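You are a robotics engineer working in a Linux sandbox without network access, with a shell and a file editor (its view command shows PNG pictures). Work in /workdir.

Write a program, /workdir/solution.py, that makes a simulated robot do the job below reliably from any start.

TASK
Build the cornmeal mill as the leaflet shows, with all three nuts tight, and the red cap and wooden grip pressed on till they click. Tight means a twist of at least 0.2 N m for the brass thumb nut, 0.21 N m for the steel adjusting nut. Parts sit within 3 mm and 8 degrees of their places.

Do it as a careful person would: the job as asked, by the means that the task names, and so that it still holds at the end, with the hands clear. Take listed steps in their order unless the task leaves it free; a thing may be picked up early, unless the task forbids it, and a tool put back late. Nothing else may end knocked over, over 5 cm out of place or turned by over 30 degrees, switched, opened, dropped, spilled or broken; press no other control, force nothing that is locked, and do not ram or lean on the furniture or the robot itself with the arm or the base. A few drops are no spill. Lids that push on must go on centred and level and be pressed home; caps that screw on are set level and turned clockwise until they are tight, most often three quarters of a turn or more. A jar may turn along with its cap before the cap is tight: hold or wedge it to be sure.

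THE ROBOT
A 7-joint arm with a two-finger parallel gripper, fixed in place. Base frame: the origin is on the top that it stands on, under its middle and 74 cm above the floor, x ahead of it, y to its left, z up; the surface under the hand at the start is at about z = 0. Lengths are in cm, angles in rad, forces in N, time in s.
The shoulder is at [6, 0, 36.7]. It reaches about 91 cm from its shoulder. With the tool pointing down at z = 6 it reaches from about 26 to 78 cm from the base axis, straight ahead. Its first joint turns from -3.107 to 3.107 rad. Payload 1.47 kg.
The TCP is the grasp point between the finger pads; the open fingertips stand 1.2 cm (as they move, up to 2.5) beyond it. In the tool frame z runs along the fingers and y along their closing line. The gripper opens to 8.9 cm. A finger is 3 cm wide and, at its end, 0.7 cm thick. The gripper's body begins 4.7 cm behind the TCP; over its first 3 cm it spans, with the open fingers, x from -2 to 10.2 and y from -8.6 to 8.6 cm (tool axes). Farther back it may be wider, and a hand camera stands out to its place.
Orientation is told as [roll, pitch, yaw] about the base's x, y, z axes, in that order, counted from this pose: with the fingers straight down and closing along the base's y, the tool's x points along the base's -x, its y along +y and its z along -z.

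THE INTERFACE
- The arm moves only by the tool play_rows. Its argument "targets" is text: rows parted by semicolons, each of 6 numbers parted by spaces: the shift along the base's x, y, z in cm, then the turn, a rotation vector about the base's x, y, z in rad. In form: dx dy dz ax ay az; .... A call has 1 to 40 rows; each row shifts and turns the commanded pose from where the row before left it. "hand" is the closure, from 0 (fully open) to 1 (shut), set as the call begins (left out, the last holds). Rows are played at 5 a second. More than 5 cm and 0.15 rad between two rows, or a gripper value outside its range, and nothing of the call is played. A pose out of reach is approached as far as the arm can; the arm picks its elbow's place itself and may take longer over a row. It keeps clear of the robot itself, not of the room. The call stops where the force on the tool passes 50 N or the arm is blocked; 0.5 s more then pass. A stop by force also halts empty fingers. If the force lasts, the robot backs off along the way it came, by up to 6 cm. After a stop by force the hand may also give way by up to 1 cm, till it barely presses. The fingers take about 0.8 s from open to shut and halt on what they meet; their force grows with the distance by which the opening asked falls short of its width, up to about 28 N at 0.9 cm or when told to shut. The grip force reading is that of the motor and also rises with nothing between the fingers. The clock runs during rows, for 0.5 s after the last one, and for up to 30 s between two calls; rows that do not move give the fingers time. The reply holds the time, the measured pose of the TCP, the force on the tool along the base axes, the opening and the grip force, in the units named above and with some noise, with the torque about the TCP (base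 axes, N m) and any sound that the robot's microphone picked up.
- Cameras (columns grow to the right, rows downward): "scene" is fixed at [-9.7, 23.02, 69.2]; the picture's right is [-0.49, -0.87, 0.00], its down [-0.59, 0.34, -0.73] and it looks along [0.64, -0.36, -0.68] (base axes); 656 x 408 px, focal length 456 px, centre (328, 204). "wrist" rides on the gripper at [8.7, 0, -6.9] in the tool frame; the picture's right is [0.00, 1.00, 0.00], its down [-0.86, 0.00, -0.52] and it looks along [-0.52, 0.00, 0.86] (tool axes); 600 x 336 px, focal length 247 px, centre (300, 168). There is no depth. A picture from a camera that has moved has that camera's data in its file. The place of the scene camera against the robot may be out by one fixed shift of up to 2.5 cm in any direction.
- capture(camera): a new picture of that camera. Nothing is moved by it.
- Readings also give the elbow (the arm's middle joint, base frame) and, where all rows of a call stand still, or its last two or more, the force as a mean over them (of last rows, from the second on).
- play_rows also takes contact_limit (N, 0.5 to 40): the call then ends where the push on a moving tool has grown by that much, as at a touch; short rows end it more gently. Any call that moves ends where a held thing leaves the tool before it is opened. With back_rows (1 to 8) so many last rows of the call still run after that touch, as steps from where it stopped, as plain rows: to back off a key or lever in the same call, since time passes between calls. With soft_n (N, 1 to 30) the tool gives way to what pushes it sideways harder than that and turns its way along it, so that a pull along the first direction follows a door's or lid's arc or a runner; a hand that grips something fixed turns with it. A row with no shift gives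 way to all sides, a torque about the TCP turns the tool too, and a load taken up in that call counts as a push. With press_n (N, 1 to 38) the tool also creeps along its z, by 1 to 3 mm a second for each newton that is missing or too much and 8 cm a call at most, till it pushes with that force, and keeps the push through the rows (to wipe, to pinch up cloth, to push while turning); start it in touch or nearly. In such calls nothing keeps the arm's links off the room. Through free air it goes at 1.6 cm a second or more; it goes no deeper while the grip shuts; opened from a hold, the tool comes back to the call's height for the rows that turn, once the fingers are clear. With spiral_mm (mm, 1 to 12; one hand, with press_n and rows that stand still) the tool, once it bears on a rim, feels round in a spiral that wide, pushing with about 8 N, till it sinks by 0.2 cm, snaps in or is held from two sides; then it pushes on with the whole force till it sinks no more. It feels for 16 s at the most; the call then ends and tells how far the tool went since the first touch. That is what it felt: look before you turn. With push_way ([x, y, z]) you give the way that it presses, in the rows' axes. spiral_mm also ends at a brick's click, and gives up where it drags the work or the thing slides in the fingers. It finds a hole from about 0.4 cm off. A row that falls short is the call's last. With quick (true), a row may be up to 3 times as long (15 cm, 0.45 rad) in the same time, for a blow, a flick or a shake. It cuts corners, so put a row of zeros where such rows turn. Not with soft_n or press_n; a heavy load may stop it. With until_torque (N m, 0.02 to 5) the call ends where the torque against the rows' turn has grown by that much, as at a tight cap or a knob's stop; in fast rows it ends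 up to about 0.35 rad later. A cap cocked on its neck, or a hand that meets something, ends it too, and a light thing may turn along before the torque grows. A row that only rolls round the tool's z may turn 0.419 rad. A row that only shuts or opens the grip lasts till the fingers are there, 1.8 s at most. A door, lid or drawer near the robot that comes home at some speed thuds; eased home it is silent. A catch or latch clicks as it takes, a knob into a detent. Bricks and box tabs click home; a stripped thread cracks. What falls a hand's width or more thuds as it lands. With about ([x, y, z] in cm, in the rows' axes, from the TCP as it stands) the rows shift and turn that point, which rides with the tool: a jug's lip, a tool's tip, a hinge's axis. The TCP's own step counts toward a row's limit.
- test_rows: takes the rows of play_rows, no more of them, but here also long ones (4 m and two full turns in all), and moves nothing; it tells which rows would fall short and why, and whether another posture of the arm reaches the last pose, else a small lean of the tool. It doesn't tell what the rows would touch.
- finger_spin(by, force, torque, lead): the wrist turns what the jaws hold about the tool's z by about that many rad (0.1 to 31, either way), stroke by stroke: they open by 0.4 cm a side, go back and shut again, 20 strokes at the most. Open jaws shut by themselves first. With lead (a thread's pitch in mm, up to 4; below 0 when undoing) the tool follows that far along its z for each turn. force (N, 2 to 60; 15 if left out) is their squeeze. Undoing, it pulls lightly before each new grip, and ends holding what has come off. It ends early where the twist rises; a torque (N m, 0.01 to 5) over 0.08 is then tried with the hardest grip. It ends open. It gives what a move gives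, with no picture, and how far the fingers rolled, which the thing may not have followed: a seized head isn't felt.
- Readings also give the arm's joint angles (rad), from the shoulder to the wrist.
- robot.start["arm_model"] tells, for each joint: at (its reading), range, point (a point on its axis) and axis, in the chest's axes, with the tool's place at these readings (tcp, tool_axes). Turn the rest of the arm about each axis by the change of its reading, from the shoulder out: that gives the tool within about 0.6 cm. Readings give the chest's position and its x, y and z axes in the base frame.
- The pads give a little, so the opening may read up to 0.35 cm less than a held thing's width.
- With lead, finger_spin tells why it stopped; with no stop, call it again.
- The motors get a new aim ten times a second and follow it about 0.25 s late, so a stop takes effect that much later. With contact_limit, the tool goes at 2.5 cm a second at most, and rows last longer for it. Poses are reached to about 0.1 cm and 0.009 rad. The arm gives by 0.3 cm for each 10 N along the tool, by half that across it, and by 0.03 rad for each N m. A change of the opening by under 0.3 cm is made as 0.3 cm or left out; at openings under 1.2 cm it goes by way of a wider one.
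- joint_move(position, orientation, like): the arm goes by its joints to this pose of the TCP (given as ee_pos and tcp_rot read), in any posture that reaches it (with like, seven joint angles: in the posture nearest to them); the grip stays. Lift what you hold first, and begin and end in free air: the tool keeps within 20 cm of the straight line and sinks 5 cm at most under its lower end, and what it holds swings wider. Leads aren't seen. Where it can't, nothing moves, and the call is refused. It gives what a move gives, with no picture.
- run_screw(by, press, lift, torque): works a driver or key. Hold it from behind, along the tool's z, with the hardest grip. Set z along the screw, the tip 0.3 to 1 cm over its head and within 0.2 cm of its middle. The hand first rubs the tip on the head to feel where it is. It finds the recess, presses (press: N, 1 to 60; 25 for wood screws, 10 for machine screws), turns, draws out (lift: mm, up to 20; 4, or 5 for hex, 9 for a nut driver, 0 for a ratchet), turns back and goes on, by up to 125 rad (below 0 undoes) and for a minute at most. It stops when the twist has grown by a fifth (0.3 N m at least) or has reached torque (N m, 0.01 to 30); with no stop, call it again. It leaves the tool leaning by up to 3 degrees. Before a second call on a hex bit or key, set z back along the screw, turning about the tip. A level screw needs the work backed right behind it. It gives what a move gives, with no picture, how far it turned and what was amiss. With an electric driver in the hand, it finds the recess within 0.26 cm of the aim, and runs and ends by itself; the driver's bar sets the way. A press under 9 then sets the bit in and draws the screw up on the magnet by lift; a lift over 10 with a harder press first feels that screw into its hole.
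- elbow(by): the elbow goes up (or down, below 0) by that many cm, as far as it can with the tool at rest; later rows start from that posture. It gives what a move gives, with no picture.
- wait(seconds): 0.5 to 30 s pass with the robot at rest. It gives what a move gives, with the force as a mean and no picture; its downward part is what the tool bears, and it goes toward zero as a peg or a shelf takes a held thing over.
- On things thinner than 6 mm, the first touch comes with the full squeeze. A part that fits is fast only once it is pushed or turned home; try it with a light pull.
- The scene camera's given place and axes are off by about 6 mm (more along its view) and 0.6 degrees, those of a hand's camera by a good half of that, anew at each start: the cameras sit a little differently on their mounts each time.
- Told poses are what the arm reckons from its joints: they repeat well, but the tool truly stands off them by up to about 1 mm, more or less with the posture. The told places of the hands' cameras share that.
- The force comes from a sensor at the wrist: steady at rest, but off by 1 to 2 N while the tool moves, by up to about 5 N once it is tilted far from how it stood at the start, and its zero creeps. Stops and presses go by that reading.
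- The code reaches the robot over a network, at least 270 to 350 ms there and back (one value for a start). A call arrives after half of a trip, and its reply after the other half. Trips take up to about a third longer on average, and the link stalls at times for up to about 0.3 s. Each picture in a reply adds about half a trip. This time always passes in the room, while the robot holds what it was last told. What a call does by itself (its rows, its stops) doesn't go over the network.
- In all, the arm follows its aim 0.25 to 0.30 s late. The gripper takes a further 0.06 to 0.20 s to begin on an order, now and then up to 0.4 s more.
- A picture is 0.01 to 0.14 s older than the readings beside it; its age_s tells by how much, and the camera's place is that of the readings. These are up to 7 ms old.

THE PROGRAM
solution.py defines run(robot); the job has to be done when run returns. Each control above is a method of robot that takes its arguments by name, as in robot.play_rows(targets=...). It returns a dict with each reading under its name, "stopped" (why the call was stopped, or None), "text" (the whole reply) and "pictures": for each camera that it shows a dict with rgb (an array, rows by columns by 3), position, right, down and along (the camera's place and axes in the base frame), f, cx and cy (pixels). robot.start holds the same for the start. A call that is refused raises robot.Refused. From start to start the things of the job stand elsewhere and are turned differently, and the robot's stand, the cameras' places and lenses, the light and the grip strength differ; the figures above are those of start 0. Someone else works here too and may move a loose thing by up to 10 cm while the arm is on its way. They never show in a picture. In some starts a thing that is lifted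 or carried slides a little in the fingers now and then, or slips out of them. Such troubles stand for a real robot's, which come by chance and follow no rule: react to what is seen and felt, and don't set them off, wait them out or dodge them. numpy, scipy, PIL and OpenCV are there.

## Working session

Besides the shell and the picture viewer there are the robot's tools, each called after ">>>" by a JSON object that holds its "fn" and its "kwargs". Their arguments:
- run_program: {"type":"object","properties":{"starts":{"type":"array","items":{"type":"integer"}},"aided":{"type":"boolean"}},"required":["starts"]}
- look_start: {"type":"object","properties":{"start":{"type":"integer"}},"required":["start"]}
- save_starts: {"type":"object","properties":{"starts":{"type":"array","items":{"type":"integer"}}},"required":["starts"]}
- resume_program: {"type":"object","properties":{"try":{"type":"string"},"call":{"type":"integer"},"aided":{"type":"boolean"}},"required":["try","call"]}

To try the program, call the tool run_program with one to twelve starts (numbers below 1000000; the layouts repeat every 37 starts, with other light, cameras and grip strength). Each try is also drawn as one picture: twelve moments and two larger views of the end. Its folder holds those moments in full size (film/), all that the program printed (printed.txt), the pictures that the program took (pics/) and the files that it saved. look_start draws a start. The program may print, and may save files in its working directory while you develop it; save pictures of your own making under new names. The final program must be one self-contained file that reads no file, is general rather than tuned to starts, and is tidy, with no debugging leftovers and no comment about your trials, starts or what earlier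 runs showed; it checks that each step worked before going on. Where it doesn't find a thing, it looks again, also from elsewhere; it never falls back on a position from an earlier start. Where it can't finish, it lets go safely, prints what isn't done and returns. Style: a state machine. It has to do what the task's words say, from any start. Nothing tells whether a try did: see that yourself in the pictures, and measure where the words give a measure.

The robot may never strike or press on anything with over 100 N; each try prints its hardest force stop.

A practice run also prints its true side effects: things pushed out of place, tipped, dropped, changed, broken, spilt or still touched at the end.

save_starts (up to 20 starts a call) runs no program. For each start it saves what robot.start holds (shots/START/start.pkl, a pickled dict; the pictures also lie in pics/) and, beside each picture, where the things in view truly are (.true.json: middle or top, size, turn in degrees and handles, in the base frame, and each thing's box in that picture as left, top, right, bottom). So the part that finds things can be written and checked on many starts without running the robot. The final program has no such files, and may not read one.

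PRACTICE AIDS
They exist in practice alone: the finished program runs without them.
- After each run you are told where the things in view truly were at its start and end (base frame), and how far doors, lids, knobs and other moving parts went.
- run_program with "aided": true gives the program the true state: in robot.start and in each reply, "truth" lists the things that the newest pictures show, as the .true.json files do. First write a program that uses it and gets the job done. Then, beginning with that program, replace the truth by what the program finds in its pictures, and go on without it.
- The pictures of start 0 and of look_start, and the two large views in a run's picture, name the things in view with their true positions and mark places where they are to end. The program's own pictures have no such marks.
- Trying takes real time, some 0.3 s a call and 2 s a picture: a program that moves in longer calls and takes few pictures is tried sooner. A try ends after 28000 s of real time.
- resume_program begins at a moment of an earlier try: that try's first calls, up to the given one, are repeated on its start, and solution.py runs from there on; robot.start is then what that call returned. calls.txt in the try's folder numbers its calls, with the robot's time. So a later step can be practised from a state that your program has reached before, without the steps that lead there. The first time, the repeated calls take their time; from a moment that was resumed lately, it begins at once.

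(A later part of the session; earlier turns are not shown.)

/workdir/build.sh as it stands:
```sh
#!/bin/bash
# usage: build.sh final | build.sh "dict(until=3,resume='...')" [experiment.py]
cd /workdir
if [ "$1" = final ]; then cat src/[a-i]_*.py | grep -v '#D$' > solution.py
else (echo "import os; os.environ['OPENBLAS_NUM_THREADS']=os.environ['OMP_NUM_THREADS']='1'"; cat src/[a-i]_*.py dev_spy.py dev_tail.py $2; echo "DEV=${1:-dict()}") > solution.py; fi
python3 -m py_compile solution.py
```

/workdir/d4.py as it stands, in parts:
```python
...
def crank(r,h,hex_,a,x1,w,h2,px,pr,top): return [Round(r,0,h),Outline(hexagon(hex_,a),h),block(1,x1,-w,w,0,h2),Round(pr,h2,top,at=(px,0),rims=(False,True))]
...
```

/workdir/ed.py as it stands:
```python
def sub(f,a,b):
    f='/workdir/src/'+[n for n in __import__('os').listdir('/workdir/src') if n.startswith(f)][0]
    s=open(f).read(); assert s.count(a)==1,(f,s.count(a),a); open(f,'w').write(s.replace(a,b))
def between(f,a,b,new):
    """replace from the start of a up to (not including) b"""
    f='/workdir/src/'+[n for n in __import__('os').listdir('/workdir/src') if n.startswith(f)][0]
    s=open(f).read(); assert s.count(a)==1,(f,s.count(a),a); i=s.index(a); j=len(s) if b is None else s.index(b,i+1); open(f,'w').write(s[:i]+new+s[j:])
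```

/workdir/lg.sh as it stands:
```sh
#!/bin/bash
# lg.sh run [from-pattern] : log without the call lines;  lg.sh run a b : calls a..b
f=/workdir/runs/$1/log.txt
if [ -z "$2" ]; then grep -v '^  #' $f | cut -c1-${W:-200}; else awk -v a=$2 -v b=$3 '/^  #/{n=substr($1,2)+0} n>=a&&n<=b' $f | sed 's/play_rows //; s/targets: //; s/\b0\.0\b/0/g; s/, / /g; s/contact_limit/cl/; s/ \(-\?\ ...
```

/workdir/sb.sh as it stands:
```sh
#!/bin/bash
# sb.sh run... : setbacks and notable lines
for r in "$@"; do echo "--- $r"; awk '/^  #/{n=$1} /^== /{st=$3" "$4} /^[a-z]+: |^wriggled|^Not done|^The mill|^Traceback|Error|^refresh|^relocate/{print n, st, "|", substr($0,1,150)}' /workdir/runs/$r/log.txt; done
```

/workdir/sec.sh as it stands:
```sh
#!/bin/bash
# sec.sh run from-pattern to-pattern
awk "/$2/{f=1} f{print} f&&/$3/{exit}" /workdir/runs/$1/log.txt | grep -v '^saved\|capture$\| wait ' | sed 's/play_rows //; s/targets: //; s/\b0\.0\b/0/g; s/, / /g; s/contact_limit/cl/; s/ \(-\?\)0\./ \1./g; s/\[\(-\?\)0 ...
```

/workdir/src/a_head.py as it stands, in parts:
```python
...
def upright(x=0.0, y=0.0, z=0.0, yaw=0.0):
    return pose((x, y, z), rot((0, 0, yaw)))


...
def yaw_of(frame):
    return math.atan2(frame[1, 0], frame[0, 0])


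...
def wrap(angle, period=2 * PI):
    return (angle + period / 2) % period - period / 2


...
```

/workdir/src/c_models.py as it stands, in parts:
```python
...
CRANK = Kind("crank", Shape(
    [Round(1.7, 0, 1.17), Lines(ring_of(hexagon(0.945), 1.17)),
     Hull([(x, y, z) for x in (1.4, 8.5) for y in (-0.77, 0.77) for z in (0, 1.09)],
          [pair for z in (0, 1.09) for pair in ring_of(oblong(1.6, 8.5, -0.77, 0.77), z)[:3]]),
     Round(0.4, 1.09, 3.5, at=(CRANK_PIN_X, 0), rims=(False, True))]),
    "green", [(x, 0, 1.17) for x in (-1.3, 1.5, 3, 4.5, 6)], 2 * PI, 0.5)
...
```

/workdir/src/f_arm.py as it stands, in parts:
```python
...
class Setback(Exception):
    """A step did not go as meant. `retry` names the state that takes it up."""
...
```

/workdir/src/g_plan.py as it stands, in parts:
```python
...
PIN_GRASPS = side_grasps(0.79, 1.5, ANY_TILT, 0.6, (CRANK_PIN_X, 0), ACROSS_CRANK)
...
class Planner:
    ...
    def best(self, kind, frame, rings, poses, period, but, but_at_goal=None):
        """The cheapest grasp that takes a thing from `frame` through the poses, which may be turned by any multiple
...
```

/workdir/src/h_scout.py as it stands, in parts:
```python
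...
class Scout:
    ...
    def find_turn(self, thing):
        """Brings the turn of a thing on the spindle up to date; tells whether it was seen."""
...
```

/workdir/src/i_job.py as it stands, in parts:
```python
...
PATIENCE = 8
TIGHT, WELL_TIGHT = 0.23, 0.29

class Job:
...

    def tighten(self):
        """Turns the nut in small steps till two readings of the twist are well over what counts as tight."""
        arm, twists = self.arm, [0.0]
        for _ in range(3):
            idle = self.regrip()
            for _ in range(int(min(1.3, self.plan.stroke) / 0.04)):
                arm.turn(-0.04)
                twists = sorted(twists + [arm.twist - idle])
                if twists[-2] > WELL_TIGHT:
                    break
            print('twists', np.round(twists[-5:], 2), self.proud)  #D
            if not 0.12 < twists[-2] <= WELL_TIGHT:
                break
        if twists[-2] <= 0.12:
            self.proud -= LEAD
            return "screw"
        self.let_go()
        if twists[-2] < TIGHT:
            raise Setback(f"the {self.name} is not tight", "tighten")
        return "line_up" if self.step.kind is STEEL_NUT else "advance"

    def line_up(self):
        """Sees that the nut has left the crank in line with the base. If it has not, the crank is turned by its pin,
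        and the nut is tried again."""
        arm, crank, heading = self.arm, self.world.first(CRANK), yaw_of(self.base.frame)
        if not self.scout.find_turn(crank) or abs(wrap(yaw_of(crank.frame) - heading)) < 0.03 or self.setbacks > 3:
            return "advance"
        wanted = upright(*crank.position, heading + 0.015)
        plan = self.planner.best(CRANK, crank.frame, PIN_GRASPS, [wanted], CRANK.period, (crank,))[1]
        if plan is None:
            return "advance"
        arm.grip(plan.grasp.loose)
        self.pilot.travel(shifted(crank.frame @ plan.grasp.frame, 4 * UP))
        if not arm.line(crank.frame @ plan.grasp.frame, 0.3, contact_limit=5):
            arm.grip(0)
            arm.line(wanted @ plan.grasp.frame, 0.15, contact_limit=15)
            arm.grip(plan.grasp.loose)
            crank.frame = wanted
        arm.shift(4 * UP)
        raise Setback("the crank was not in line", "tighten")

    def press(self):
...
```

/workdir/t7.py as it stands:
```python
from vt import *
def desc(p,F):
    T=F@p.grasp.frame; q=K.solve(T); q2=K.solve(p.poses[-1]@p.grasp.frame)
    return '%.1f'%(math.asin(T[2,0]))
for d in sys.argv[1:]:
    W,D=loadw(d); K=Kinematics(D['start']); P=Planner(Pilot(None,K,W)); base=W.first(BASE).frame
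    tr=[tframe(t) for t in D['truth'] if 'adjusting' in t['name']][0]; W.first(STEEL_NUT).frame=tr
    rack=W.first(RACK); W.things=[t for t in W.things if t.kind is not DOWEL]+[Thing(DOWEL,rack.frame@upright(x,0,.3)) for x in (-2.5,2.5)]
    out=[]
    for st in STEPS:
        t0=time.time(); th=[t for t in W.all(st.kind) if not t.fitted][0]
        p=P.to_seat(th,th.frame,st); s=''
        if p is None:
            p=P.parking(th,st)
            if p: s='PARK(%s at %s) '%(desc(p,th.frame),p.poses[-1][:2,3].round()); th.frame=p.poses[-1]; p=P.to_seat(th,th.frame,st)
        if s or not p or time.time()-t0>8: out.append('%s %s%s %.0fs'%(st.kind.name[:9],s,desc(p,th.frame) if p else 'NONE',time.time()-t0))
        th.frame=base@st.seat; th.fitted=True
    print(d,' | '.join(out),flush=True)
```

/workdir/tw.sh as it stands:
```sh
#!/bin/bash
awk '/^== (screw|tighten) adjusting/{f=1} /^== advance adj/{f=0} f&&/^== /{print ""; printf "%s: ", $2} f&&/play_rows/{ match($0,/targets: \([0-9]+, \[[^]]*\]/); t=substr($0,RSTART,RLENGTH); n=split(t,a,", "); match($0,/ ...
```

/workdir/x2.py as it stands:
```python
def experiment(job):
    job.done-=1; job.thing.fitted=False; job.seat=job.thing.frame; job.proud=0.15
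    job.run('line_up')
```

```bash
cd /workdir; ./lg.sh 043_start5 | cut -c1-150 | head -50; ./sec.sh 043_start5 '== line_up' '== advance' | cut -c1-230 | head -60
```

```text
== line_up adjusting nut
turn 0.72 -6.6071258921218945
line_up: the crank was not in line
== tighten adjusting nut
twists [0.29 0.29 0.29 0.32 0.34] 0.15
== line_up adjusting nut
turn 0.73 -5.159437403253741
line_up: the crank was not in line
== tighten adjusting nut
twists [0.21 0.24 0.26 0.3  0.31] 0.15
== line_up adjusting nut
turn 0.74 -4.226136311981565
line_up: the crank was not in line
== tighten adjusting nut
twists [0.23 0.26 0.29 0.33 0.34] 0.15
== line_up adjusting nut
turn 0.73 -5.802557533512187
line_up: the crank was not in line
== tighten adjusting nut
twists [0.26 0.28 0.29 0.35 0.42] 0.15
== line_up adjusting nut
turn 0.74 -6.375326294784432
== advance adjusting nut
== choose wooden grip
saved 1004 cpu 8
== approach wooden grip
confirm wooden grip 0.8 [ 0.02  -0.025  0.   ] -0.0
confirm wooden grip 0.73 [-0.003  0.01   0.   ] -0.0
== grasp wooden grip
held 0.58 [ 0.05   0.007 -0.064] [ 0.001 -0.001  0.   ]
== aim wooden grip
track 0.57 0.57 [-0.009  0.011 -0.003]
base 0.86 [0.026 0.029 0.015] [-0.     0.002  0.002]
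rider 0.65 [ 0.066 -0.064 -0.   ] -0.004
== insert wooden grip
true hold ('wooden crank grip', array([-0.01,  0.01,  0.03]), 0)
lowered [-0.007 -0.012  2.157] [ 0.1 -1.2 -1.2]
track 0.64 0.64 [0.023 0.002 0.002]
lowered [0.018 0.011 2.198] [ 0.3 -1.2 -1.3]
lowered [ 0.052 -0.021  0.129] [ 0.2 -0.9  0. ]
== release wooden grip
true hold ('wooden crank grip', array([0.01, 0.04, 0.02]), 1)
== press wooden grip
pressed 1 [ 0.011 -0.038 -0.029] [-0.3 -0.9 10.7]
== advance wooden grip
== choose red cap
saved 1045 cpu 10
== approach red cap
confirm red cap 0.86 [0.022 0.001 0.   ] -0.0
confirm red cap 0.84 [ 0.001 -0.002  0.   ] -0.0
== line_up adjusting nut
 #859 t1615.3 {(2 [-.01 -.032 5.789 .001 -.003 .014])} -> [48.32 36.23 28.54] [.002 0 -1.24] F [.3 -1.2 -.5] M [.19 .03 0] o 4.43 0 
 #860 t1617.7 joint_move {like: [.68 .06 -0 2.3 -0 .28 0]} -> [48.91 34.41 28.8] [.002 .503 -2.466] F [-.4 -1.3 -1.1] M [.23 -.14 .04] o 4.43 0 [.754 .056 -.077 2.306 .002 .278 .002] 
 #861 t1619.8 {(2 [0 0 -3.809])} -> [48.93 34.4 25.05] [.003 .501 -2.464] F [-.1 -1.0 -.8] M [.17 -.06 .05] o 4.43 0 
turn .72 -6.6071258921218945
 #864 t1624.7 {(4 [0 0 0]) hand: .7528089887640449} -> [48.96 34.42 25.05] [.003 .501 -2.464] F [.2 -1.2 -.6] M [.2 -.02 .07] o 2.24 .1 
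 #865 t1625.9 {(1 [-.011 .023 1.503 -.001 -.002 -0])} -> [48.95 34.45 26.57] [.003 .501 -2.464] F [-.1 -1.1 -1.0] M [.2 -.08 .06] o 2.24 .1 
 #866 t1628.0 joint_move {like: [.62 .53 0 1.5 0 1.12 .47]} -> [55.77 35.58 26.48] [.004 -.002 -2.996] F [-.1 -.9 -1.2] M [.14 -.02 -.01] o 2.24 .1 [.62 .536 .002 1.489 -.003 1.121 .478] 
 #867 t1629.3 {(2 [.004 .003 -3.001])} -> [55.74 35.54 23.57] [.002 -.002 -2.994] F [.2 -1.1 -.8] M [.19 .01 0] o 2.24 .1 
 #868 t1633.0 {(14 [0 0 -4.0]) cl: 5} -> [55.8 35.56 19.51] [.002 0 -2.994] F [.1 -1.0 -.8] M [.16 0 0] o 2.24 0 
 #869 t1635.1 {(4 [0 0 0]) hand: 1.0} -> [55.83 35.46 19.47] [.003 0 -2.993] F [1.0 -3.4 -1.0] M [.1 .02 .06] o .81 27.9 || burr[48.5 36.4 12.4] y-125 t0 z8.1; spacer[48.4 36.3 17.2] y-44 t0 z16.8; nut[48.4 36.3 18.4] y-177 t0 z17
 #870 t1637.4 {(7 [.049 .97 0 0 0 .13]) cl: 15} -> [55.87 36.21 19.48] [.007 0 -2.862] F [-1.2 -8.3 1.0] M [.05 .01 .04] o .81 27.4 || burr[48.5 36.4 12.4] y-120 t0 z8.1; crank[52.0 36.3 17.4] y-1 t0 z15.6; spacer[48.4 36.3 17.2] 
 #871 t1639.9 {(4 [0 0 0]) hand: .7528089887640449} -> [55.87 36.28 19.46] [.007 0 -2.86] F [0 -1.9 -1.0] M [.29 -.01 .01] o 2.19 0 || burr[48.5 36.4 12.4] y-119 t0 z8.1; spacer[48.4 36.3 17.2] y-38 t0 z16.8; nut[48.4 36.3 18.4] y
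 #872 t1641.3 {(2 [0 0 4.0])} -> [55.75 36.57 23.48] [-.002 0 -2.861] F [-.1 -1.4 -1.1] M [.22 -.02 -.01] o 2.19 0 
line_up: the crank was not in line
== tighten adjusting nut
 #873 t1643.4 {(4 [0 0 0]) hand: .5056179775280898} -> [55.78 36.57 23.49] [-.002 0 -2.861] F [-.1 -1.5 -1.0] M [.24 -.03 0] o 4.4 .1 
 #874 t1644.8 {(1 [-.055 .138 2.6 .002 .001 .006])} -> [55.76 36.71 26.04] [-.002 0 -2.861] F [.1 -.8 -1.0] M [.13 0 0] o 4.4 .1 
 #875 t1649.0 joint_move {like: [.62 .36 .1 1.77 -.04 1.01 -2.41]} -> [48.46 36.31 26.19] [.002 0 .002] F [.1 -1.0 -.8] M [.16 .01 0] o 4.4 0 [.609 .356 .112 1.773 -.044 1.014 -2.407] 
 #876 t1650.3 {(2 [0 0 -3.0])} -> [48.47 36.35 23.12] [.002 .002 .002] F [0 -1.1 -1.2] M [.18 -.01 .01] o 4.4 0 
 #877 t1653.0 {(9 [0 0 -2.5]) cl: 5} -> [48.44 36.33 20.57] [.002 .002 0] F [.1 -.6 -.8] M [.1 0 .01] o 4.4 0 
 #878 t1654.2 {(1 [0 0 0])} -> [48.45 36.34 20.61] [.002 0 0] F [.1 -.8 -.9] M [.13 -.01 .01] o 4.4 .1 
 #879 t1655.2 {(1 [0 0 0])} -> [48.45 36.34 20.61] [.002 0 0] F [0 -.9 -.9] M [.14 -.02 .01] o 4.4 .1 
 #880 t1657.4 {(4 [0 0 0]) hand: 1.0} -> [48.45 36.32 20.61] [.002 .002 0] F [-.3 -1.9 -.6] M [.1 -.06 .01] o 3.16 27.6 
 #881 t1658.5 {(1 [0 0 0 0 0 -.04])} -> [48.45 36.32 20.61] [.002 0 -.036] F [.5 -1.6 -1.1] M [.2 .06 .09] o 3.13 28.4 
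 #882 t1659.6 {(1 [0 0 0 0 0 -.04])} -> [48.46 36.32 20.61] [.002 0 -.077] F [0 -1.1 -.7] M [.18 -.01 .07] o 3.13 28.2 
 #883 t1660.8 {(1 [0 0 0 0 0 -.04])} -> [48.45 36.31 20.61] [.002 .002 -.115] F [.2 -2.1 -.7] M [.26 0 .25] o 3.08 27.4 
 #884 t1661.9 {(1 [0 0 0 0 0 -.04])} -> [48.44 36.31 20.61] [.002 0 -.148] F [.5 -1.4 -.9] M [.14 .01 .33] o 3.08 27.7 || nut[48.4 36.3 18.4] y-173 t0 z17.7
 #885 t1663.0 {(1 [0 0 0 0 0 -.04])} -> [48.44 36.31 20.61] [0 0 -.189] F [.5 -1.3 -.6] M [.13 .01 .28] o 3.08 28.1 || crank[52.0 36.3 17.4] y-2 t0 z15.6; nut[48.4 36.3 18.4] y-175 t0 z17.7
 #886 t1664.2 {(1 [0 0 0 0 0 -.04])} -> [48.44 36.31 20.61] [0 0 -.229] F [0 -1.5 -1.0] M [.17 -.02 .3] o 3.08 28.3 || burr[48.5 36.4 12.4] y-121 t0 z8.1; crank[52.0 36.2 17.4] y-3 t0 z15.6; spacer[48.4 36.3 17.2] y-40 t0 z16.8
 #887 t1665.3 {(1 [0 0 0 0 0 -.04])} -> [48.44 36.31 20.61] [0 0 -.269] F [.1 -1.5 -1.3] M [.24 -.01 .3] o 3.08 28.5 || spacer[48.4 36.3 17.2] y-41 t0 z16.8; nut[48.4 36.3 18.4] y-179 t0 z17.7
 #888 t1666.4 {(1 [0 0 0 0 0 -.04])} -> [48.44 36.31 20.61] [0 0 -.309] F [.3 -.6 -1.1] M [.23 -.07 .3] o 3.13 28.2 || burr[48.5 36.4 12.4] y-122 t0 z8.1; crank[52.0 36.1 17.4] y-4 t0 z15.6; nut[48.4 36.3 18.4] y178 t0 z17.7
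 #889 t1667.5 {(1 [0 0 0 0 0 -.04])} -> [48.44 36.31 20.6] [0 0 -.349] F [-.5 -1.2 -1.1] M [.26 -.15 .28] o 3.13 27.8 || burr[48.5 36.4 12.4] y-123 t0 z8.1; crank[52.0 36.1 17.4] y-5 t0 z15.6; spacer[48.4 36.3 17.2] y-42 t0 z16.8;
 #890 t1668.6 {(1 [0 0 0 0 0 -.04])} -> [48.43 36.31 20.6] [0 0 -.388] F [1.1 -.2 -.9] M [.12 -.07 .35] o 3.13 28.1 || burr[48.5 36.4 12.4] y-124 t0 z8.1; crank[52.0 36.0 17.4] y-5 t0 z15.6; spacer[48.4 36.3 17.2] y-43 t0 z16.8; n
twists [.29 .29 .29 .32 .34] .15
 #891 t1670.5 {(4 [0 0 0]) hand: .5056179775280898} -> [48.43 36.31 20.6] [0 0 -.401] F [.1 -.9 -.7] M [.14 0 0] o 4.43 .1 || crank[52.0 36.0 17.4] y-6 t0 z15.6
 #892 t1672.2 {(4 [-.013 .002 2.476 0 0 .013])} -> [48.5 36.33 23.11] [0 .002 -.393] F [-.2 -1.1 -1.5] M [.19 -.04 0] o 4.43 0 
== line_up adjusting nut
 #893 t1673.7 {(2 [.096 .06 3.112 .001 0 -.005])} -> [48.52 36.38 26.21] [-.002 .002 -.393] F [0 -.9 -1.1] M [.15 0 0] o 4.43 0 
 #894 t1677.0 joint_move {like: [.67 .11 -0 2.33 -0 .21 0]} -> [48.96 34.27 26.23] [-.002 .497 -2.471] F [.2 -1.0 -1.2] M [.2 -.06 .06] o 4.43 .1 [.752 .106 -.075 2.327 .026 .211 -.016] 
 #895 t1678.1 {(1 [.016 .012 -1.193])} -> [48.95 34.25 25.04] [0 .496 -2.47] F [.3 -1.1 -1.2] M [.22 -.05 .08] o 4.43 .1 
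turn .73 -5.159437403253741
 #898 t1683.2 {(4 [0 0 0]) hand: .7528089887640449} -> [48.94 34.25 25.05] [0 .496 -2.47] F [.3 -1.2 -1.3] M [.23 -.05 .08] o 2.24 0 
 #899 t1684.4 {(1 [.046 -.091 1.503 -.003 .003 -.002])} -> [48.99 34.12 26.53] [0 .496 -2.47] F [.2 -1.1 -1.2] M [.22 -.05 .07] o 2.24 .2 
 #900 t1686.5 joint_move {like: [.62 .54 0 1.49 0 1.12 .45]} -> [55.78 35.69 26.57] [.003 0 -2.974] F [-.2 -.7 -1.4] M [.12 -.04 .01] o 2.24 0 [.614 .536 .012 1.485 -.009 1.121 .461] 
 #901 t1687.8 {(2 [.004 .003 -3.001])} -> [55.79 35.73 23.52] [.003 0 -2.972] F [-.1 -1.3 -.9] M [.21 -.02 .01] o 2.24 .1 
 #902 t1691.5 {(14 [0 0 -4.0]) cl: 5} -> [55.78 35.69 19.47] [.003 0 -2.972] F [-.2 -1.0 -1.0] M [.17 -.06 .01] o 2.24 .2 
 #903 t1693.7 {(4 [0 0 0]) hand: 1.0} -> [55.8 35.65 19.49] [.003 0 -2.97] F [-.1 -2.3 -.7] M [.11 -.08 .05] o .81 27.9 
 #904 t1695.8 {(6 [.03 .782 0 0 0 .104]) cl: 15} -> [55.85 36.13 19.51] [.003 -.002 -2.864] F [-1.4 -7.9 1.0] M [0 0 .05] o .81 28.2 
 #905 t1698.2 {(4 [0 0 0]) hand: .7528089887640449} -> [55.85 36.24 19.47] [.009 -.002 -2.862] F [-.2 -1.3 -1.0] M [.21 -.04 .01] o 2.19 0 
 #906 t1699.5 {(2 [0 0 4.0])} -> [55.79 36.5 23.43] [-.004 -.002 -2.863] F [.1 -1.3 -1.8] M [.2 .01 0] o 2.19 .1 
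line_up: the crank was not in line
== tighten adjusting nut
 #907 t1701.4 {(4 [0 0 0]) hand: .5056179775280898} -> [55.81 36.51 23.5] [-.004 0 -2.863] F [-.3 -1.0 -.9] M [.16 -.06 0] o 4.4 .1 
 #908 t1702.7 {(1 [.032 .032 2.6 .005 .001 .003])} -> [55.78 36.53 26.05] [-.004 -.002 -2.863] F [-.7 -.8 -1.3] M [.13 -.1 0] o 4.4 .1 
 #909 t1706.9 joint_move {like: [.62 .36 .1 1.77 -.04 1.01 -2.41]} -> [48.41 36.27 26.13] [.002 .002 .002] F [.2 -1.0 -1.2] M [.16 .01 0] o 4.4 .2 [.625 .354 .093 1.775 -.035 1.012 -2.412] 
 #910 t1708.2 {(2 [0 0 -3.0])} -> [48.44 36.29 23.14] [.002 .002 0] F [.3 -.8 -.6] M [.12 .03 0] o 4.4 .1 
 #911 t1710.9 {(9 [0 0 -2.5]) cl: 5} -> [48.5 36.34 20.59] [.002 .002 0] F [-.1 -.9 -.8] M [.15 -.03 .01] o 4.4 0 
 #912 t1712.0 {(1 [0 0 0])} -> [48.51 36.34 20.63] [.002 .002 0] F [-.1 -.8 -.8] M [.14 -.03 .01] o 4.4 0 
 #913 t1713.1 {(1 [0 0 0])} -> [48.51 36.34 20.62] [.002 .002 0] F [-.1 -.9 -.9] M [.14 -.03 .01] o 4.4 .1 
```

```bash
cd /workdir && ./tw.sh 043_start5 | cut -c1-700; grep -n 'contact_limit: 15' -A1 runs/043_start5/log.txt | grep -o '#[0-9]*\|crank\[[^;]*\|nut\[[^;]*' | tr '\n' ' '
```

```text
tighten: | (-0.04 0.09  ) (-0.04 0.07  ) (-0.04 0.25  ) (-0.04 0.33  n-173) (-0.04 0.28 c-2 n-175) (-0.04 0.3 c-3 ) (-0.04 0.3  n-179) (-0.04 0.3 c-4 n178) (-0.04 0.28 c-5 n176) (-0.04 0.35 c-5 n174) 
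line_up: | [idle 0.05] 
tighten: | (-0.04 0.27  ) (-0.04 0.25  n177) (-0.04 0.22 c-2 ) (-0.04 0.19  ) (-0.04 0.16  ) (-0.04 0.14  ) (-0.04 0.08  ) (-0.04 0.2  ) (-0.04 0.31  n175) (-0.04 0.32  ) 
line_up: | 
tighten: | (-0.04 0.27  ) (-0.04 0.24  ) (-0.04 0.2  ) (-0.04 0.2  ) (-0.04 0.17  ) (-0.04 0.17  ) (-0.04 0.1  ) (-0.04 0.11  ) (-0.04 0.23 c-4 ) (-0.04 0.3  ) (-0.04 0.34  n172) (-0.04 0.35  n170) 
line_up: | [idle 0.03] 
tighten: | (-0.04 0.29  ) (-0.04 0.26  ) (-0.04 0.27  n173) (-0.04 0.23  ) (-0.04 0.2  ) (-0.04 0.19  ) (-0.04 0.16  ) (-0.04 0.13  n171) (-0.04 0.08  ) (-0.04 0.19  ) (-0.04 0.3  ) (-0.04 0.43  ) (-0.04 0.36 c-7 n168) 
line_up: 
#870 crank[52.0, 36.3, 17.4] y-1 t0 z15.6 nut[48.4, 36.3, 18.4] y-172 t0 z17.7 #871 nut[48.4, 36.3, 18.4] y-171 t0 z17.7 #904 #905 #938 #939 #974 #975 
```

```bash
cd /workdir && cat > e1.py <<'E'
exec(open('ed.py').read())
sub('i','''    def tighten(self):
        """Turns the nut in small steps till two readings of the twist are well over what counts as tight."""''','''    def tighten(self, enough=WELL_TIGHT):
        """Turns the nut in small steps till two readings of the twist are well over what counts as tight."""''')
sub('i','if twists[-2] > WELL_TIGHT:','if twists[-2] > enough:')
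sub('i','if not 0.12 < twists[-2] <= WELL_TIGHT:','if not 0.12 < twists[-2] <= enough:')
sub('i','''        if not self.scout.find_turn(crank) or abs(wrap(yaw_of(crank.frame) - heading)) < 0.03 or self.setbacks > 3:
            return "advance"
        wanted = upright(*crank.position, heading + 0.015)
        plan = self.planner.best(CRANK, crank.frame, PIN_GRASPS, [wanted], CRANK.period, (crank,))[1]
        if plan is None:
''','''        error = wrap(heading - yaw_of(crank.frame)) if self.scout.find_turn(crank) else 0.0
        wanted = upright(*crank.position, heading + 0.02 + 0.25 * np.clip(error, -0.08, 0.2))
        plan = self.planner.best(CRANK, crank.frame, PIN_GRASPS, [wanted], CRANK.period, (crank,))[1]
        if abs(error) < 0.03 or plan is None or self.setbacks > 3:
''')
sub('i','''        raise Setback("the crank was not in line", "tighten")
''','''        raise Setback("the crank was not in line", "try_nut")

    def try_nut(self):
        return self.tighten(STILL_TIGHT)
''')
sub('i','TIGHT, WELL_TIGHT = 0.23, 0.29','TIGHT, STILL_TIGHT, WELL_TIGHT = 0.23, 0.25, 0.29')
E
python3 e1.py; ./build.sh "dict(resume='/workdir/runs/042_start5/st_857.pkl',until=13)" x2.py
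```

```text
(no output)
```

>>> {"fn": "resume_program", "kwargs": {"try": "042_start5", "call": 857, "aided": true}}

```text
start 5: the program ran to its end; ended at 1675 s after 34 calls; force stops 0; side effects: none; picture: runs/044_start5/film.png
truly, at the start (base frame, cm): cornmeal mill base middle [48.4, 34.5, 10.3], turned 0.0 degrees; meal scoop box middle [30.8, 26.6, 1.8], turned 0.0 degrees; steel dowel middle [21.0, 45.5, 2.2], turned 0.0 degrees; lower grinding burr middle [16.5, 37.5, 1.3], turned 0.0 degrees; bronze bearing middle [24.0, 37.5, 0.9], turned 0.0 degrees; upper grinding burr middle [31.2, 43.0, 4.7], turned 0.0 degrees; green burr housing middle [76.4, 42.7, 3.3], turned -6.0 degrees; cream hopper middle [83.1, 31.5, 2.5], turned -6.0 degrees; green crank middle [79.1, 21.5, 2.2], turned -180.0 degrees; black spacer middle [21.0, 23.6, 0.9], turned -12.0 degrees; brass thumb nut middle [16.0, 30.0, 1.3], turned 0.0 degrees; brass thumb nut middle [23.0, 30.0, 1.3], turned 0.0 degrees; steel adjusting nut middle [25.9, 13.5, 0.7], turned 33.0 degrees; red spindle cap middle [68.3, 25.9, 1.3], turned -6.0 degrees; wooden crank grip middle [70.0, 33.3, 2.8], turned -6.0 degrees
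truly, at the end (base frame, cm): cornmeal mill base middle [48.4, 34.6, 10.3], turned 0.0 degrees; meal scoop box middle [48.5, 32.8, 2.6], turned 0.0 degrees; upper grinding burr middle [48.5, 36.4, 12.4], turned -118.0 degrees; green burr housing middle [48.4, 36.4, 9.1], turned 0.0 degrees; cream hopper middle [48.5, 36.3, 13.1], turned 40.0 degrees; green crank middle [52.0, 36.4, 17.4], turned 0.0 degrees; black spacer middle [48.4, 36.3, 17.2], turned -38.0 degrees; brass thumb nut middle [55.9, 36.3, 7.8], turned 30.0 degrees; brass thumb nut middle [40.9, 36.3, 7.8], turned -171.0 degrees; steel adjusting nut middle [48.4, 36.3, 18.4], turned -173.0 degrees; red spindle cap middle [68.3, 25.9, 1.3], turned -6.0 degrees; wooden crank grip middle [70.0, 33.3, 2.8], turned -6.0 degrees; mill leaflet middle [50.0, 59.7, 13.3], turned 0.0 degrees; speckled enamel tray middle [24.0, 34.0, 0.8], turned 0.0 degrees; pale yellow enamel tray middle [76.9, 32.6, 0.6], turned -6.0 degrees
```

```bash
cd /workdir; ./lg.sh 044_start5 | cut -c1-150 | head -20; ./tw.sh 044_start5; export OMP_NUM_THREADS=1 OPENBLAS_NUM_THREADS=1; time python3 t7.py 010_start0 010_start2 010_start13 010_start15 010_start16 010_start18
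```

```text
== line_up adjusting nut
turn 0.73 -6.673878833342001
line_up: the crank was not in line
== try_nut adjusting nut
twists [0.   0.07 0.23 0.28 0.29] 0.15
== line_up adjusting nut
turn 0.73 0.3167704125272642
== advance adjusting nut
== choose wooden grip
saved 891 cpu 3
cpu 3

010_start0 adjusting PARK(-0.2 at [47. 11.]) 0.0 4s
010_start2 thumb nut PARK(-0.3 at [30. 37.]) 0.0 3s | spacer NONE 3s
010_start13 thumb nut PARK(-0.3 at [41. 17.]) 0.0 4s | crank PARK(-0.0 at [42. 18.]) 0.0 4s | adjusting PARK(-0.2 at [41. 17.]) 0.0 4s
010_start15 
010_start16 thumb nut PARK(-0.3 at [30. 37.]) 0.0 3s | spacer NONE 3s | adjusting PARK(-0.2 at [30. 37.]) 0.0 4s
010_start18 spacer NONE 3s | adjusting PARK(-0.2 at [25. 41.]) 0.0 4s
real	1m55.492s
user	1m50.188s
sys	0m0.192s
```

```bash
cd /workdir && ./build.sh "dict(save=('insert','screw','press','aim','recover','seek'))"
```

```text
(no output)
```

>>> {"fn": "run_program", "kwargs": {"starts": [0,2,4,8,9,16], "aided": true}}

```text
start 0: the program ran to its end; ended at 1765 s after 983 calls; force stops 0; side effects: none; picture: runs/045_start0/film.png
truly, at the start (base frame, cm): cornmeal mill base middle [55.3, -7.3, 10.3], turned -55.0 degrees; meal scoop box middle [36.2, 0.3, 1.8], turned -46.0 degrees; steel dowel middle [39.4, 24.1, 2.2], turned -46.0 degrees; steel dowel middle [42.9, 20.5, 2.2], turned -46.0 degrees; lower grinding burr middle [34.0, 18.2, 1.3], turned -46.0 degrees; bronze bearing middle [39.3, 12.8, 0.9], turned -46.0 degrees; upper grinding burr middle [48.2, 11.5, 4.7], turned -46.0 degrees; green burr housing middle [80.3, -18.0, 3.3], turned -45.0 degrees; cream hopper middle [78.3, -30.9, 2.5], turned -45.0 degrees; green crank middle [65.8, -34.1, 2.2], turned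 146.0 degrees; black spacer middle [23.3, 8.4, 0.9], turned -46.0 degrees; brass thumb nut middle [28.3, 13.3, 1.3], turned -46.0 degrees; brass thumb nut middle [33.2, 8.3, 1.3], turned -46.0 degrees; steel adjusting nut middle [26.3, 2.4, 1.1], turned 155.0 degrees; red spindle cap middle [63.3, -25.8, 1.3], turned -45.0 degrees; wooden crank grip middle [69.3, -21.2, 2.8], turned -45.0 degrees
truly, at the end (base frame, cm): cornmeal mill base middle [55.3, -7.3, 10.3], turned -55.0 degrees; meal scoop box middle [54.0, -8.3, 2.6], turned -55.0 degrees; upper grinding burr middle [56.7, -6.3, 12.4], turned -113.0 degrees; green burr housing middle [56.8, -6.3, 9.1], turned -56.0 degrees; cream hopper middle [56.7, -6.3, 13.1], turned 5.0 degrees; green crank middle [58.8, -9.2, 17.4], turned -56.0 degrees; black spacer middle [56.8, -6.2, 17.2], turned -91.0 degrees; brass thumb nut middle [52.5, -0.1, 7.8], turned 154.0 degrees; brass thumb nut middle [61.0, -12.5, 7.8], turned -38.0 degrees; steel adjusting nut middle [56.8, -6.3, 18.4], turned -105.0 degrees; red spindle cap middle [56.8, -6.3, 20.4], turned -55.0 degrees; wooden crank grip middle [61.0, -12.4, 19.2], turned -24.0 degrees; mill leaflet middle [74.1, 10.4, 13.3], turned -45.0 degrees; speckled enamel tray middle [36.7, 10.4, 0.8], turned -46.0 degrees; pale yellow enamel tray middle [74.2, -26.2, 0.6], turned -45.0 degrees

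start 2: the program ran to its end; ended at 1735 s after 978 calls; force stops 0; side effects: none; picture: runs/045_start2/film.png
truly, at the start (base frame, cm): cornmeal mill base middle [48.4, 28.0, 10.3], turned 101.0 degrees; meal scoop box middle [30.8, 21.6, 1.8], turned 0.0 degrees; steel dowel middle [16.0, 40.5, 2.2], turned 0.0 degrees; steel dowel middle [21.0, 40.5, 2.2], turned 0.0 degrees; lower grinding burr middle [16.5, 32.5, 1.3], turned 0.0 degrees; bronze bearing middle [24.0, 32.5, 0.9], turned 0.0 degrees; upper grinding burr middle [31.2, 38.0, 4.7], turned 0.0 degrees; green burr housing middle [74.5, 39.0, 3.3], turned 0.0 degrees; cream hopper middle [82.2, 28.5, 2.5], turned 0.0 degrees; green crank middle [73.2, 2.2, 1.8], turned 152.0 degrees; black spacer middle [16.0, 18.0, 0.9], turned 0.0 degrees; brass thumb nut middle [16.0, 25.0, 1.3], turned 0.0 degrees; brass thumb nut middle [23.0, 25.0, 1.3], turned 0.0 degrees; steel adjusting nut middle [23.0, 18.0, 1.1], turned 0.0 degrees; red spindle cap middle [68.0, 21.5, 1.3], turned 0.0 degrees; wooden crank grip middle [69.0, 29.0, 2.8], turned 0.0 degrees
truly, at the end (base frame, cm): cornmeal mill base middle [48.3, 28.0, 10.3], turned 101.0 degrees; meal scoop box middle [50.1, 28.5, 2.6], turned 101.0 degrees; upper grinding burr middle [46.6, 27.7, 12.4], turned -137.0 degrees; green burr housing middle [46.6, 27.7, 9.1], turned 101.0 degrees; cream hopper middle [46.6, 27.8, 13.1], turned 71.0 degrees; green crank middle [46.0, 31.1, 17.4], turned 101.0 degrees; black spacer middle [46.6, 27.6, 17.2], turned 15.0 degrees; brass thumb nut middle [45.2, 35.1, 7.8], turned 26.0 degrees; brass thumb nut middle [48.1, 20.3, 7.8], turned -136.0 degrees; steel adjusting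 nut middle [46.6, 27.7, 18.4], turned -67.0 degrees; red spindle cap middle [46.6, 27.7, 20.4], turned 40.0 degrees; wooden crank grip middle [45.2, 35.0, 19.2], turned 11.0 degrees; mill leaflet middle [50.0, 54.7, 13.3], turned 0.0 degrees; speckled enamel tray middle [24.0, 29.0, 0.8], turned 0.0 degrees; pale yellow enamel tray middle [76.0, 29.0, 0.6], turned 0.0 degrees

start 4: the program ran to its end; ended at 1774 s after 946 calls; force stops 0; side effects: none; picture: runs/045_start4/film.png
truly, at the start (base frame, cm): cornmeal mill base middle [50.5, 31.0, 10.3], turned -113.0 degrees; meal scoop box middle [30.8, 26.6, 1.8], turned 0.0 degrees; steel dowel middle [16.0, 45.5, 2.2], turned 0.0 degrees; steel dowel middle [21.0, 45.5, 2.2], turned 0.0 degrees; lower grinding burr middle [16.5, 37.5, 1.3], turned 0.0 degrees; bronze bearing middle [24.0, 37.5, 0.9], turned 0.0 degrees; upper grinding burr middle [31.2, 43.0, 4.7], turned 0.0 degrees; green burr housing middle [74.8, 43.9, 3.3], turned 0.0 degrees; cream hopper middle [82.5, 33.4, 2.5], turned 0.0 degrees; green crank middle [79.0, 12.2, 1.8], turned -178.0 degrees; black spacer middle [24.0, 11.9, 0.5], turned -171.0 degrees; brass thumb nut middle [16.0, 30.0, 1.3], turned 0.0 degrees; brass thumb nut middle [23.0, 30.0, 1.3], turned 0.0 degrees; steel adjusting nut middle [23.0, 23.0, 1.1], turned 0.0 degrees; red spindle cap middle [68.3, 26.3, 1.3], turned 0.0 degrees; wooden crank grip middle [69.3, 33.8, 2.8], turned 0.0 degrees
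truly, at the end (base frame, cm): cornmeal mill base middle [50.5, 31.0, 10.3], turned -113.0 degrees; meal scoop box middle [48.9, 31.6, 2.6], turned -113.0 degrees; upper grinding burr middle [52.2, 30.2, 12.4], turned -57.0 degrees; green burr housing middle [52.1, 30.3, 9.1], turned -113.0 degrees; cream hopper middle [52.1, 30.2, 13.1], turned 97.0 degrees; green crank middle [50.8, 27.0, 17.4], turned -113.0 degrees; black spacer middle [52.2, 30.3, 17.2], turned -157.0 degrees; brass thumb nut middle [55.1, 37.2, 7.8], turned 99.0 degrees; brass thumb nut middle [49.1, 23.4, 7.8], turned -52.0 degrees; steel adjusting nut middle [52.1, 30.3, 18.4], turned -2.0 degrees; red spindle cap middle [52.1, 30.3, 20.4], turned -67.0 degrees; wooden crank grip middle [49.3, 23.3, 19.2], turned -8.0 degrees; mill leaflet middle [50.0, 59.7, 13.3], turned 0.0 degrees; pale yellow enamel tray middle [76.3, 33.9, 0.6], turned 0.0 degrees; speckled enamel tray middle [24.0, 34.0, 0.8], turned 0.0 degrees

start 8: the program ran to its end; ended at 1811 s after 994 calls; force stops 0; side effects: none; picture: runs/045_start8/film.png
truly, at the start (base frame, cm): cornmeal mill base middle [49.7, 29.0, 10.3], turned 6.0 degrees; meal scoop box middle [30.8, 21.6, 1.8], turned 0.0 degrees; steel dowel middle [16.0, 40.5, 2.2], turned 0.0 degrees; steel dowel middle [21.0, 40.5, 2.2], turned 0.0 degrees; lower grinding burr middle [16.5, 32.5, 1.3], turned 0.0 degrees; bronze bearing middle [24.0, 32.5, 0.9], turned 0.0 degrees; upper grinding burr middle [31.2, 38.0, 4.7], turned 0.0 degrees; green burr housing middle [74.5, 39.0, 3.3], turned 0.0 degrees; cream hopper middle [82.2, 28.5, 2.5], turned 0.0 degrees; green crank middle [74.0, 5.9, 1.8], turned -54.0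 degrees; black spacer middle [24.7, 8.1, 0.5], turned 89.0 degrees; brass thumb nut middle [16.0, 25.0, 1.3], turned 0.0 degrees; brass thumb nut middle [23.0, 25.0, 1.3], turned 0.0 degrees; steel adjusting nut middle [22.0, 17.2, 1.1], turned 127.0 degrees; red spindle cap middle [68.0, 21.5, 1.3], turned 0.0 degrees; wooden crank grip middle [69.0, 29.0, 2.8], turned 0.0 degrees
truly, at the end (base frame, cm): cornmeal mill base middle [49.7, 29.1, 10.3], turned 6.0 degrees; meal scoop box middle [50.0, 27.4, 2.6], turned 6.0 degrees; upper grinding burr middle [49.5, 30.8, 12.4], turned 8.0 degrees; green burr housing middle [49.5, 30.9, 9.1], turned 6.0 degrees; cream hopper middle [49.6, 30.9, 13.1], turned 67.0 degrees; green crank middle [53.1, 31.1, 17.4], turned 5.0 degrees; black spacer middle [49.5, 30.9, 17.2], turned 94.0 degrees; brass thumb nut middle [57.0, 31.6, 7.8], turned 120.0 degrees; brass thumb nut middle [42.1, 30.0, 7.8], turned -172.0 degrees; steel adjusting nut middle [49.5, 30.8, 18.4], turned -153.0 degrees; red spindle cap middle [49.5, 30.8, 20.4], turned 36.0 degrees; wooden crank grip middle [57.0, 31.5, 19.2], turned 6.0 degrees; mill leaflet middle [50.0, 54.7, 13.3], turned 0.0 degrees; speckled enamel tray middle [24.0, 29.0, 0.8], turned 0.0 degrees; pale yellow enamel tray middle [76.0, 29.0, 0.6], turned 0.0 degrees

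start 9: the program ran to its end; ended at 2036 s after 1058 calls; force stops 0; side effects: none; picture: runs/045_start9/film.png
truly, at the start (base frame, cm): cornmeal mill base middle [50.6, 31.7, 10.3], turned -8.0 degrees; meal scoop box middle [30.8, 26.6, 1.8], turned 0.0 degrees; steel dowel middle [21.0, 45.5, 2.2], turned 0.0 degrees; lower grinding burr middle [16.5, 37.5, 1.3], turned 0.0 degrees; bronze bearing middle [24.0, 37.5, 0.9], turned 0.0 degrees; upper grinding burr middle [31.2, 43.0, 4.7], turned 0.0 degrees; green burr housing middle [74.5, 44.0, 3.3], turned 0.0 degrees; cream hopper middle [82.2, 33.5, 2.5], turned 0.0 degrees; green crank middle [79.9, 9.9, 1.8], turned -54.0 degrees; black spacer middle [16.0, 23.0, 0.9], turned 0.0 degrees; brass thumb nut middle [16.0, 30.0, 1.3], turned 0.0 degrees; brass thumb nut middle [23.0, 30.0, 1.3], turned 0.0 degrees; steel adjusting nut middle [23.7, 21.0, 1.1], turned -79.0 degrees; red spindle cap middle [68.0, 26.5, 1.3], turned 0.0 degrees; wooden crank grip middle [69.0, 34.0, 2.8], turned 0.0 degrees; speckled enamel tray middle [24.0, 34.0, 0.8], turned 0.0 degrees
truly, at the end (base frame, cm): cornmeal mill base middle [50.6, 31.7, 10.3], turned -8.0 degrees; meal scoop box middle [50.5, 30.0, 2.6], turned -7.0 degrees; upper grinding burr middle [50.8, 33.5, 12.4], turned -128.0 degrees; green burr housing middle [50.9, 33.4, 9.1], turned -8.0 degrees; cream hopper middle [50.9, 33.4, 13.1], turned 85.0 degrees; green crank middle [54.3, 33.0, 17.4], turned -7.0 degrees; black spacer middle [50.8, 33.5, 17.2], turned -76.0 degrees; brass thumb nut middle [43.4, 34.4, 7.8], turned 176.0 degrees; brass thumb nut middle [58.3, 32.4, 7.8], turned -64.0 degrees; steel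 adjusting nut middle [50.9, 33.4, 18.4], turned 8.0 degrees; red spindle cap middle [68.0, 26.5, 1.3], turned 0.0 degrees; wooden crank grip middle [80.8, 31.3, 1.8], turned -119.0 degrees; pale yellow enamel tray middle [76.0, 34.0, 0.6], turned 0.0 degrees

start 16: the program ran to its end; ended at 1775 s after 983 calls; force stops 0; side effects: none; picture: runs/045_start16/film.png
truly, at the start (base frame, cm): cornmeal mill base middle [48.9, 30.5, 10.3], turned 75.0 degrees; meal scoop box middle [30.8, 21.6, 1.8], turned 0.0 degrees; steel dowel middle [16.0, 40.5, 2.2], turned 0.0 degrees; steel dowel middle [21.0, 40.5, 2.2], turned 0.0 degrees; lower grinding burr middle [16.5, 32.5, 1.3], turned 0.0 degrees; bronze bearing middle [24.0, 32.5, 0.9], turned 0.0 degrees; upper grinding burr middle [31.2, 38.0, 4.7], turned 0.0 degrees; green burr housing middle [74.5, 39.0, 3.3], turned 0.0 degrees; cream hopper middle [82.2, 28.5, 2.5], turned 0.0 degrees; green crank middle [79.0, 17.8, 2.2], turned 0.0 degrees; black spacer middle [16.0, 18.0, 0.9], turned 0.0 degrees; brass thumb nut middle [16.0, 25.0, 1.3], turned 0.0 degrees; brass thumb nut middle [23.0, 25.0, 1.3], turned 0.0 degrees; steel adjusting nut middle [25.6, 5.8, 0.7], turned 44.0 degrees; red spindle cap middle [68.0, 21.5, 1.3], turned 0.0 degrees; wooden crank grip middle [69.0, 29.0, 2.8], turned 0.0 degrees
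truly, at the end (base frame, cm): cornmeal mill base middle [48.9, 30.5, 10.3], turned 75.0 degrees; meal scoop box middle [50.6, 30.0, 2.6], turned 75.0 degrees; upper grinding burr middle [47.3, 31.0, 12.4], turned -44.0 degrees; green burr housing middle [47.3, 31.0, 9.1], turned -105.0 degrees; cream hopper middle [47.3, 30.9, 13.1], turned 50.0 degrees; green crank middle [48.2, 34.4, 17.4], turned 75.0 degrees; black spacer middle [47.2, 31.0, 17.2], turned 7.0 degrees; brass thumb nut middle [49.1, 38.2, 7.8], turned 60.0 degrees; brass thumb nut middle [45.3, 23.7, 7.8], turned -178.0 degrees; steel adjusting nut middle [47.2, 31.0, 18.4], turned 112.0 degrees; red spindle cap middle [47.2, 31.0, 20.4], turned 29.0 degrees; wooden crank grip middle [49.2, 38.2, 19.2], turned 15.0 degrees; mill leaflet middle [50.0, 54.7, 13.3], turned 0.0 degrees; speckled enamel tray middle [24.0, 29.0, 0.8], turned 0.0 degrees; pale yellow enamel tray middle [76.0, 29.0, 0.6], turned 0.0 degrees
```

```bash
cd /workdir; ./sb.sh $(ls runs | grep ^045)
```

```text
--- 045_start0
#983   | The mill is built.
--- 045_start16
#251 bearing  | wriggled 17.10407487965855 16.623691901191084
#286 upper burr | wriggled 9.67670744611819 9.18681832384948
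#532 thumb nut | approach: the thumb nut is not where it was
#733 spacer  | drag: the spacer was out of reach
#762 spacer  | wriggled 17.116199073684545 16.815898486203515
#983   | The mill is built.
--- 045_start2
#267 bearing  | wriggled 16.815039639293694 16.53562174888925
#271 bearing  | wriggled 12.795621748889248 12.315067057711572
#706 spacer  | drag: the spacer was out of reach
#735 spacer  | wriggled 17.12391370587552 16.82391486678781
#978   | The mill is built.
--- 045_start4
#946   | The mill is built.
--- 045_start8
#262 bearing  | wriggled 12.916549437940267 12.426549437940265
#338 housing  | wriggled 7.566515569642874 7.893541872575987
#338 housing  | insert: the housing has left the fingers
#722 crank  | wriggled 15.716896702829676 15.657295967114804
#994   | The mill is built.
--- 045_start9
#254 bearing  | wriggled 17.092506192520258 16.572939104539017
#258 bearing  | wriggled 16.242939104539015 16.01208482765371
#262 bearing  | wriggled 15.191684129114792 15.232116040718552
#347 thumb nut | approach: the thumb nut is not where it was
#503 thumb nut | approach: the thumb nut is not where it was
#690 crank  | wriggled 16.35029373864297 16.350958282494712
#699 crank  | wriggled 16.35591596597365 16.34587423817796
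#708 crank  | wriggled 16.318253846494247 16.28853595698297
#717 crank  | wriggled 16.31583533412981 16.306470283534498
#722 crank  | insert: the crank does not go on
#954 wooden grip | press: the wooden grip is not on its seat
#981 wooden grip | approach: the wooden grip is not where it was
#994 wooden grip | grasp: the fingers have missed the wooden grip
#999 wooden grip | approach: the wooden grip is not where it was
#1012 wooden grip | grasp: the fingers have missed the wooden grip
#1026 wooden grip | grasp: the fingers have missed the wooden grip
#1042 wooden grip | approach: the wooden grip is not where it was
#1042 wooden grip | drag: the wooden grip can't be reached
#1057 wooden grip | approach: the wooden grip is not where it was
#1058 wooden grip | Not done: wooden grip, red cap.
```

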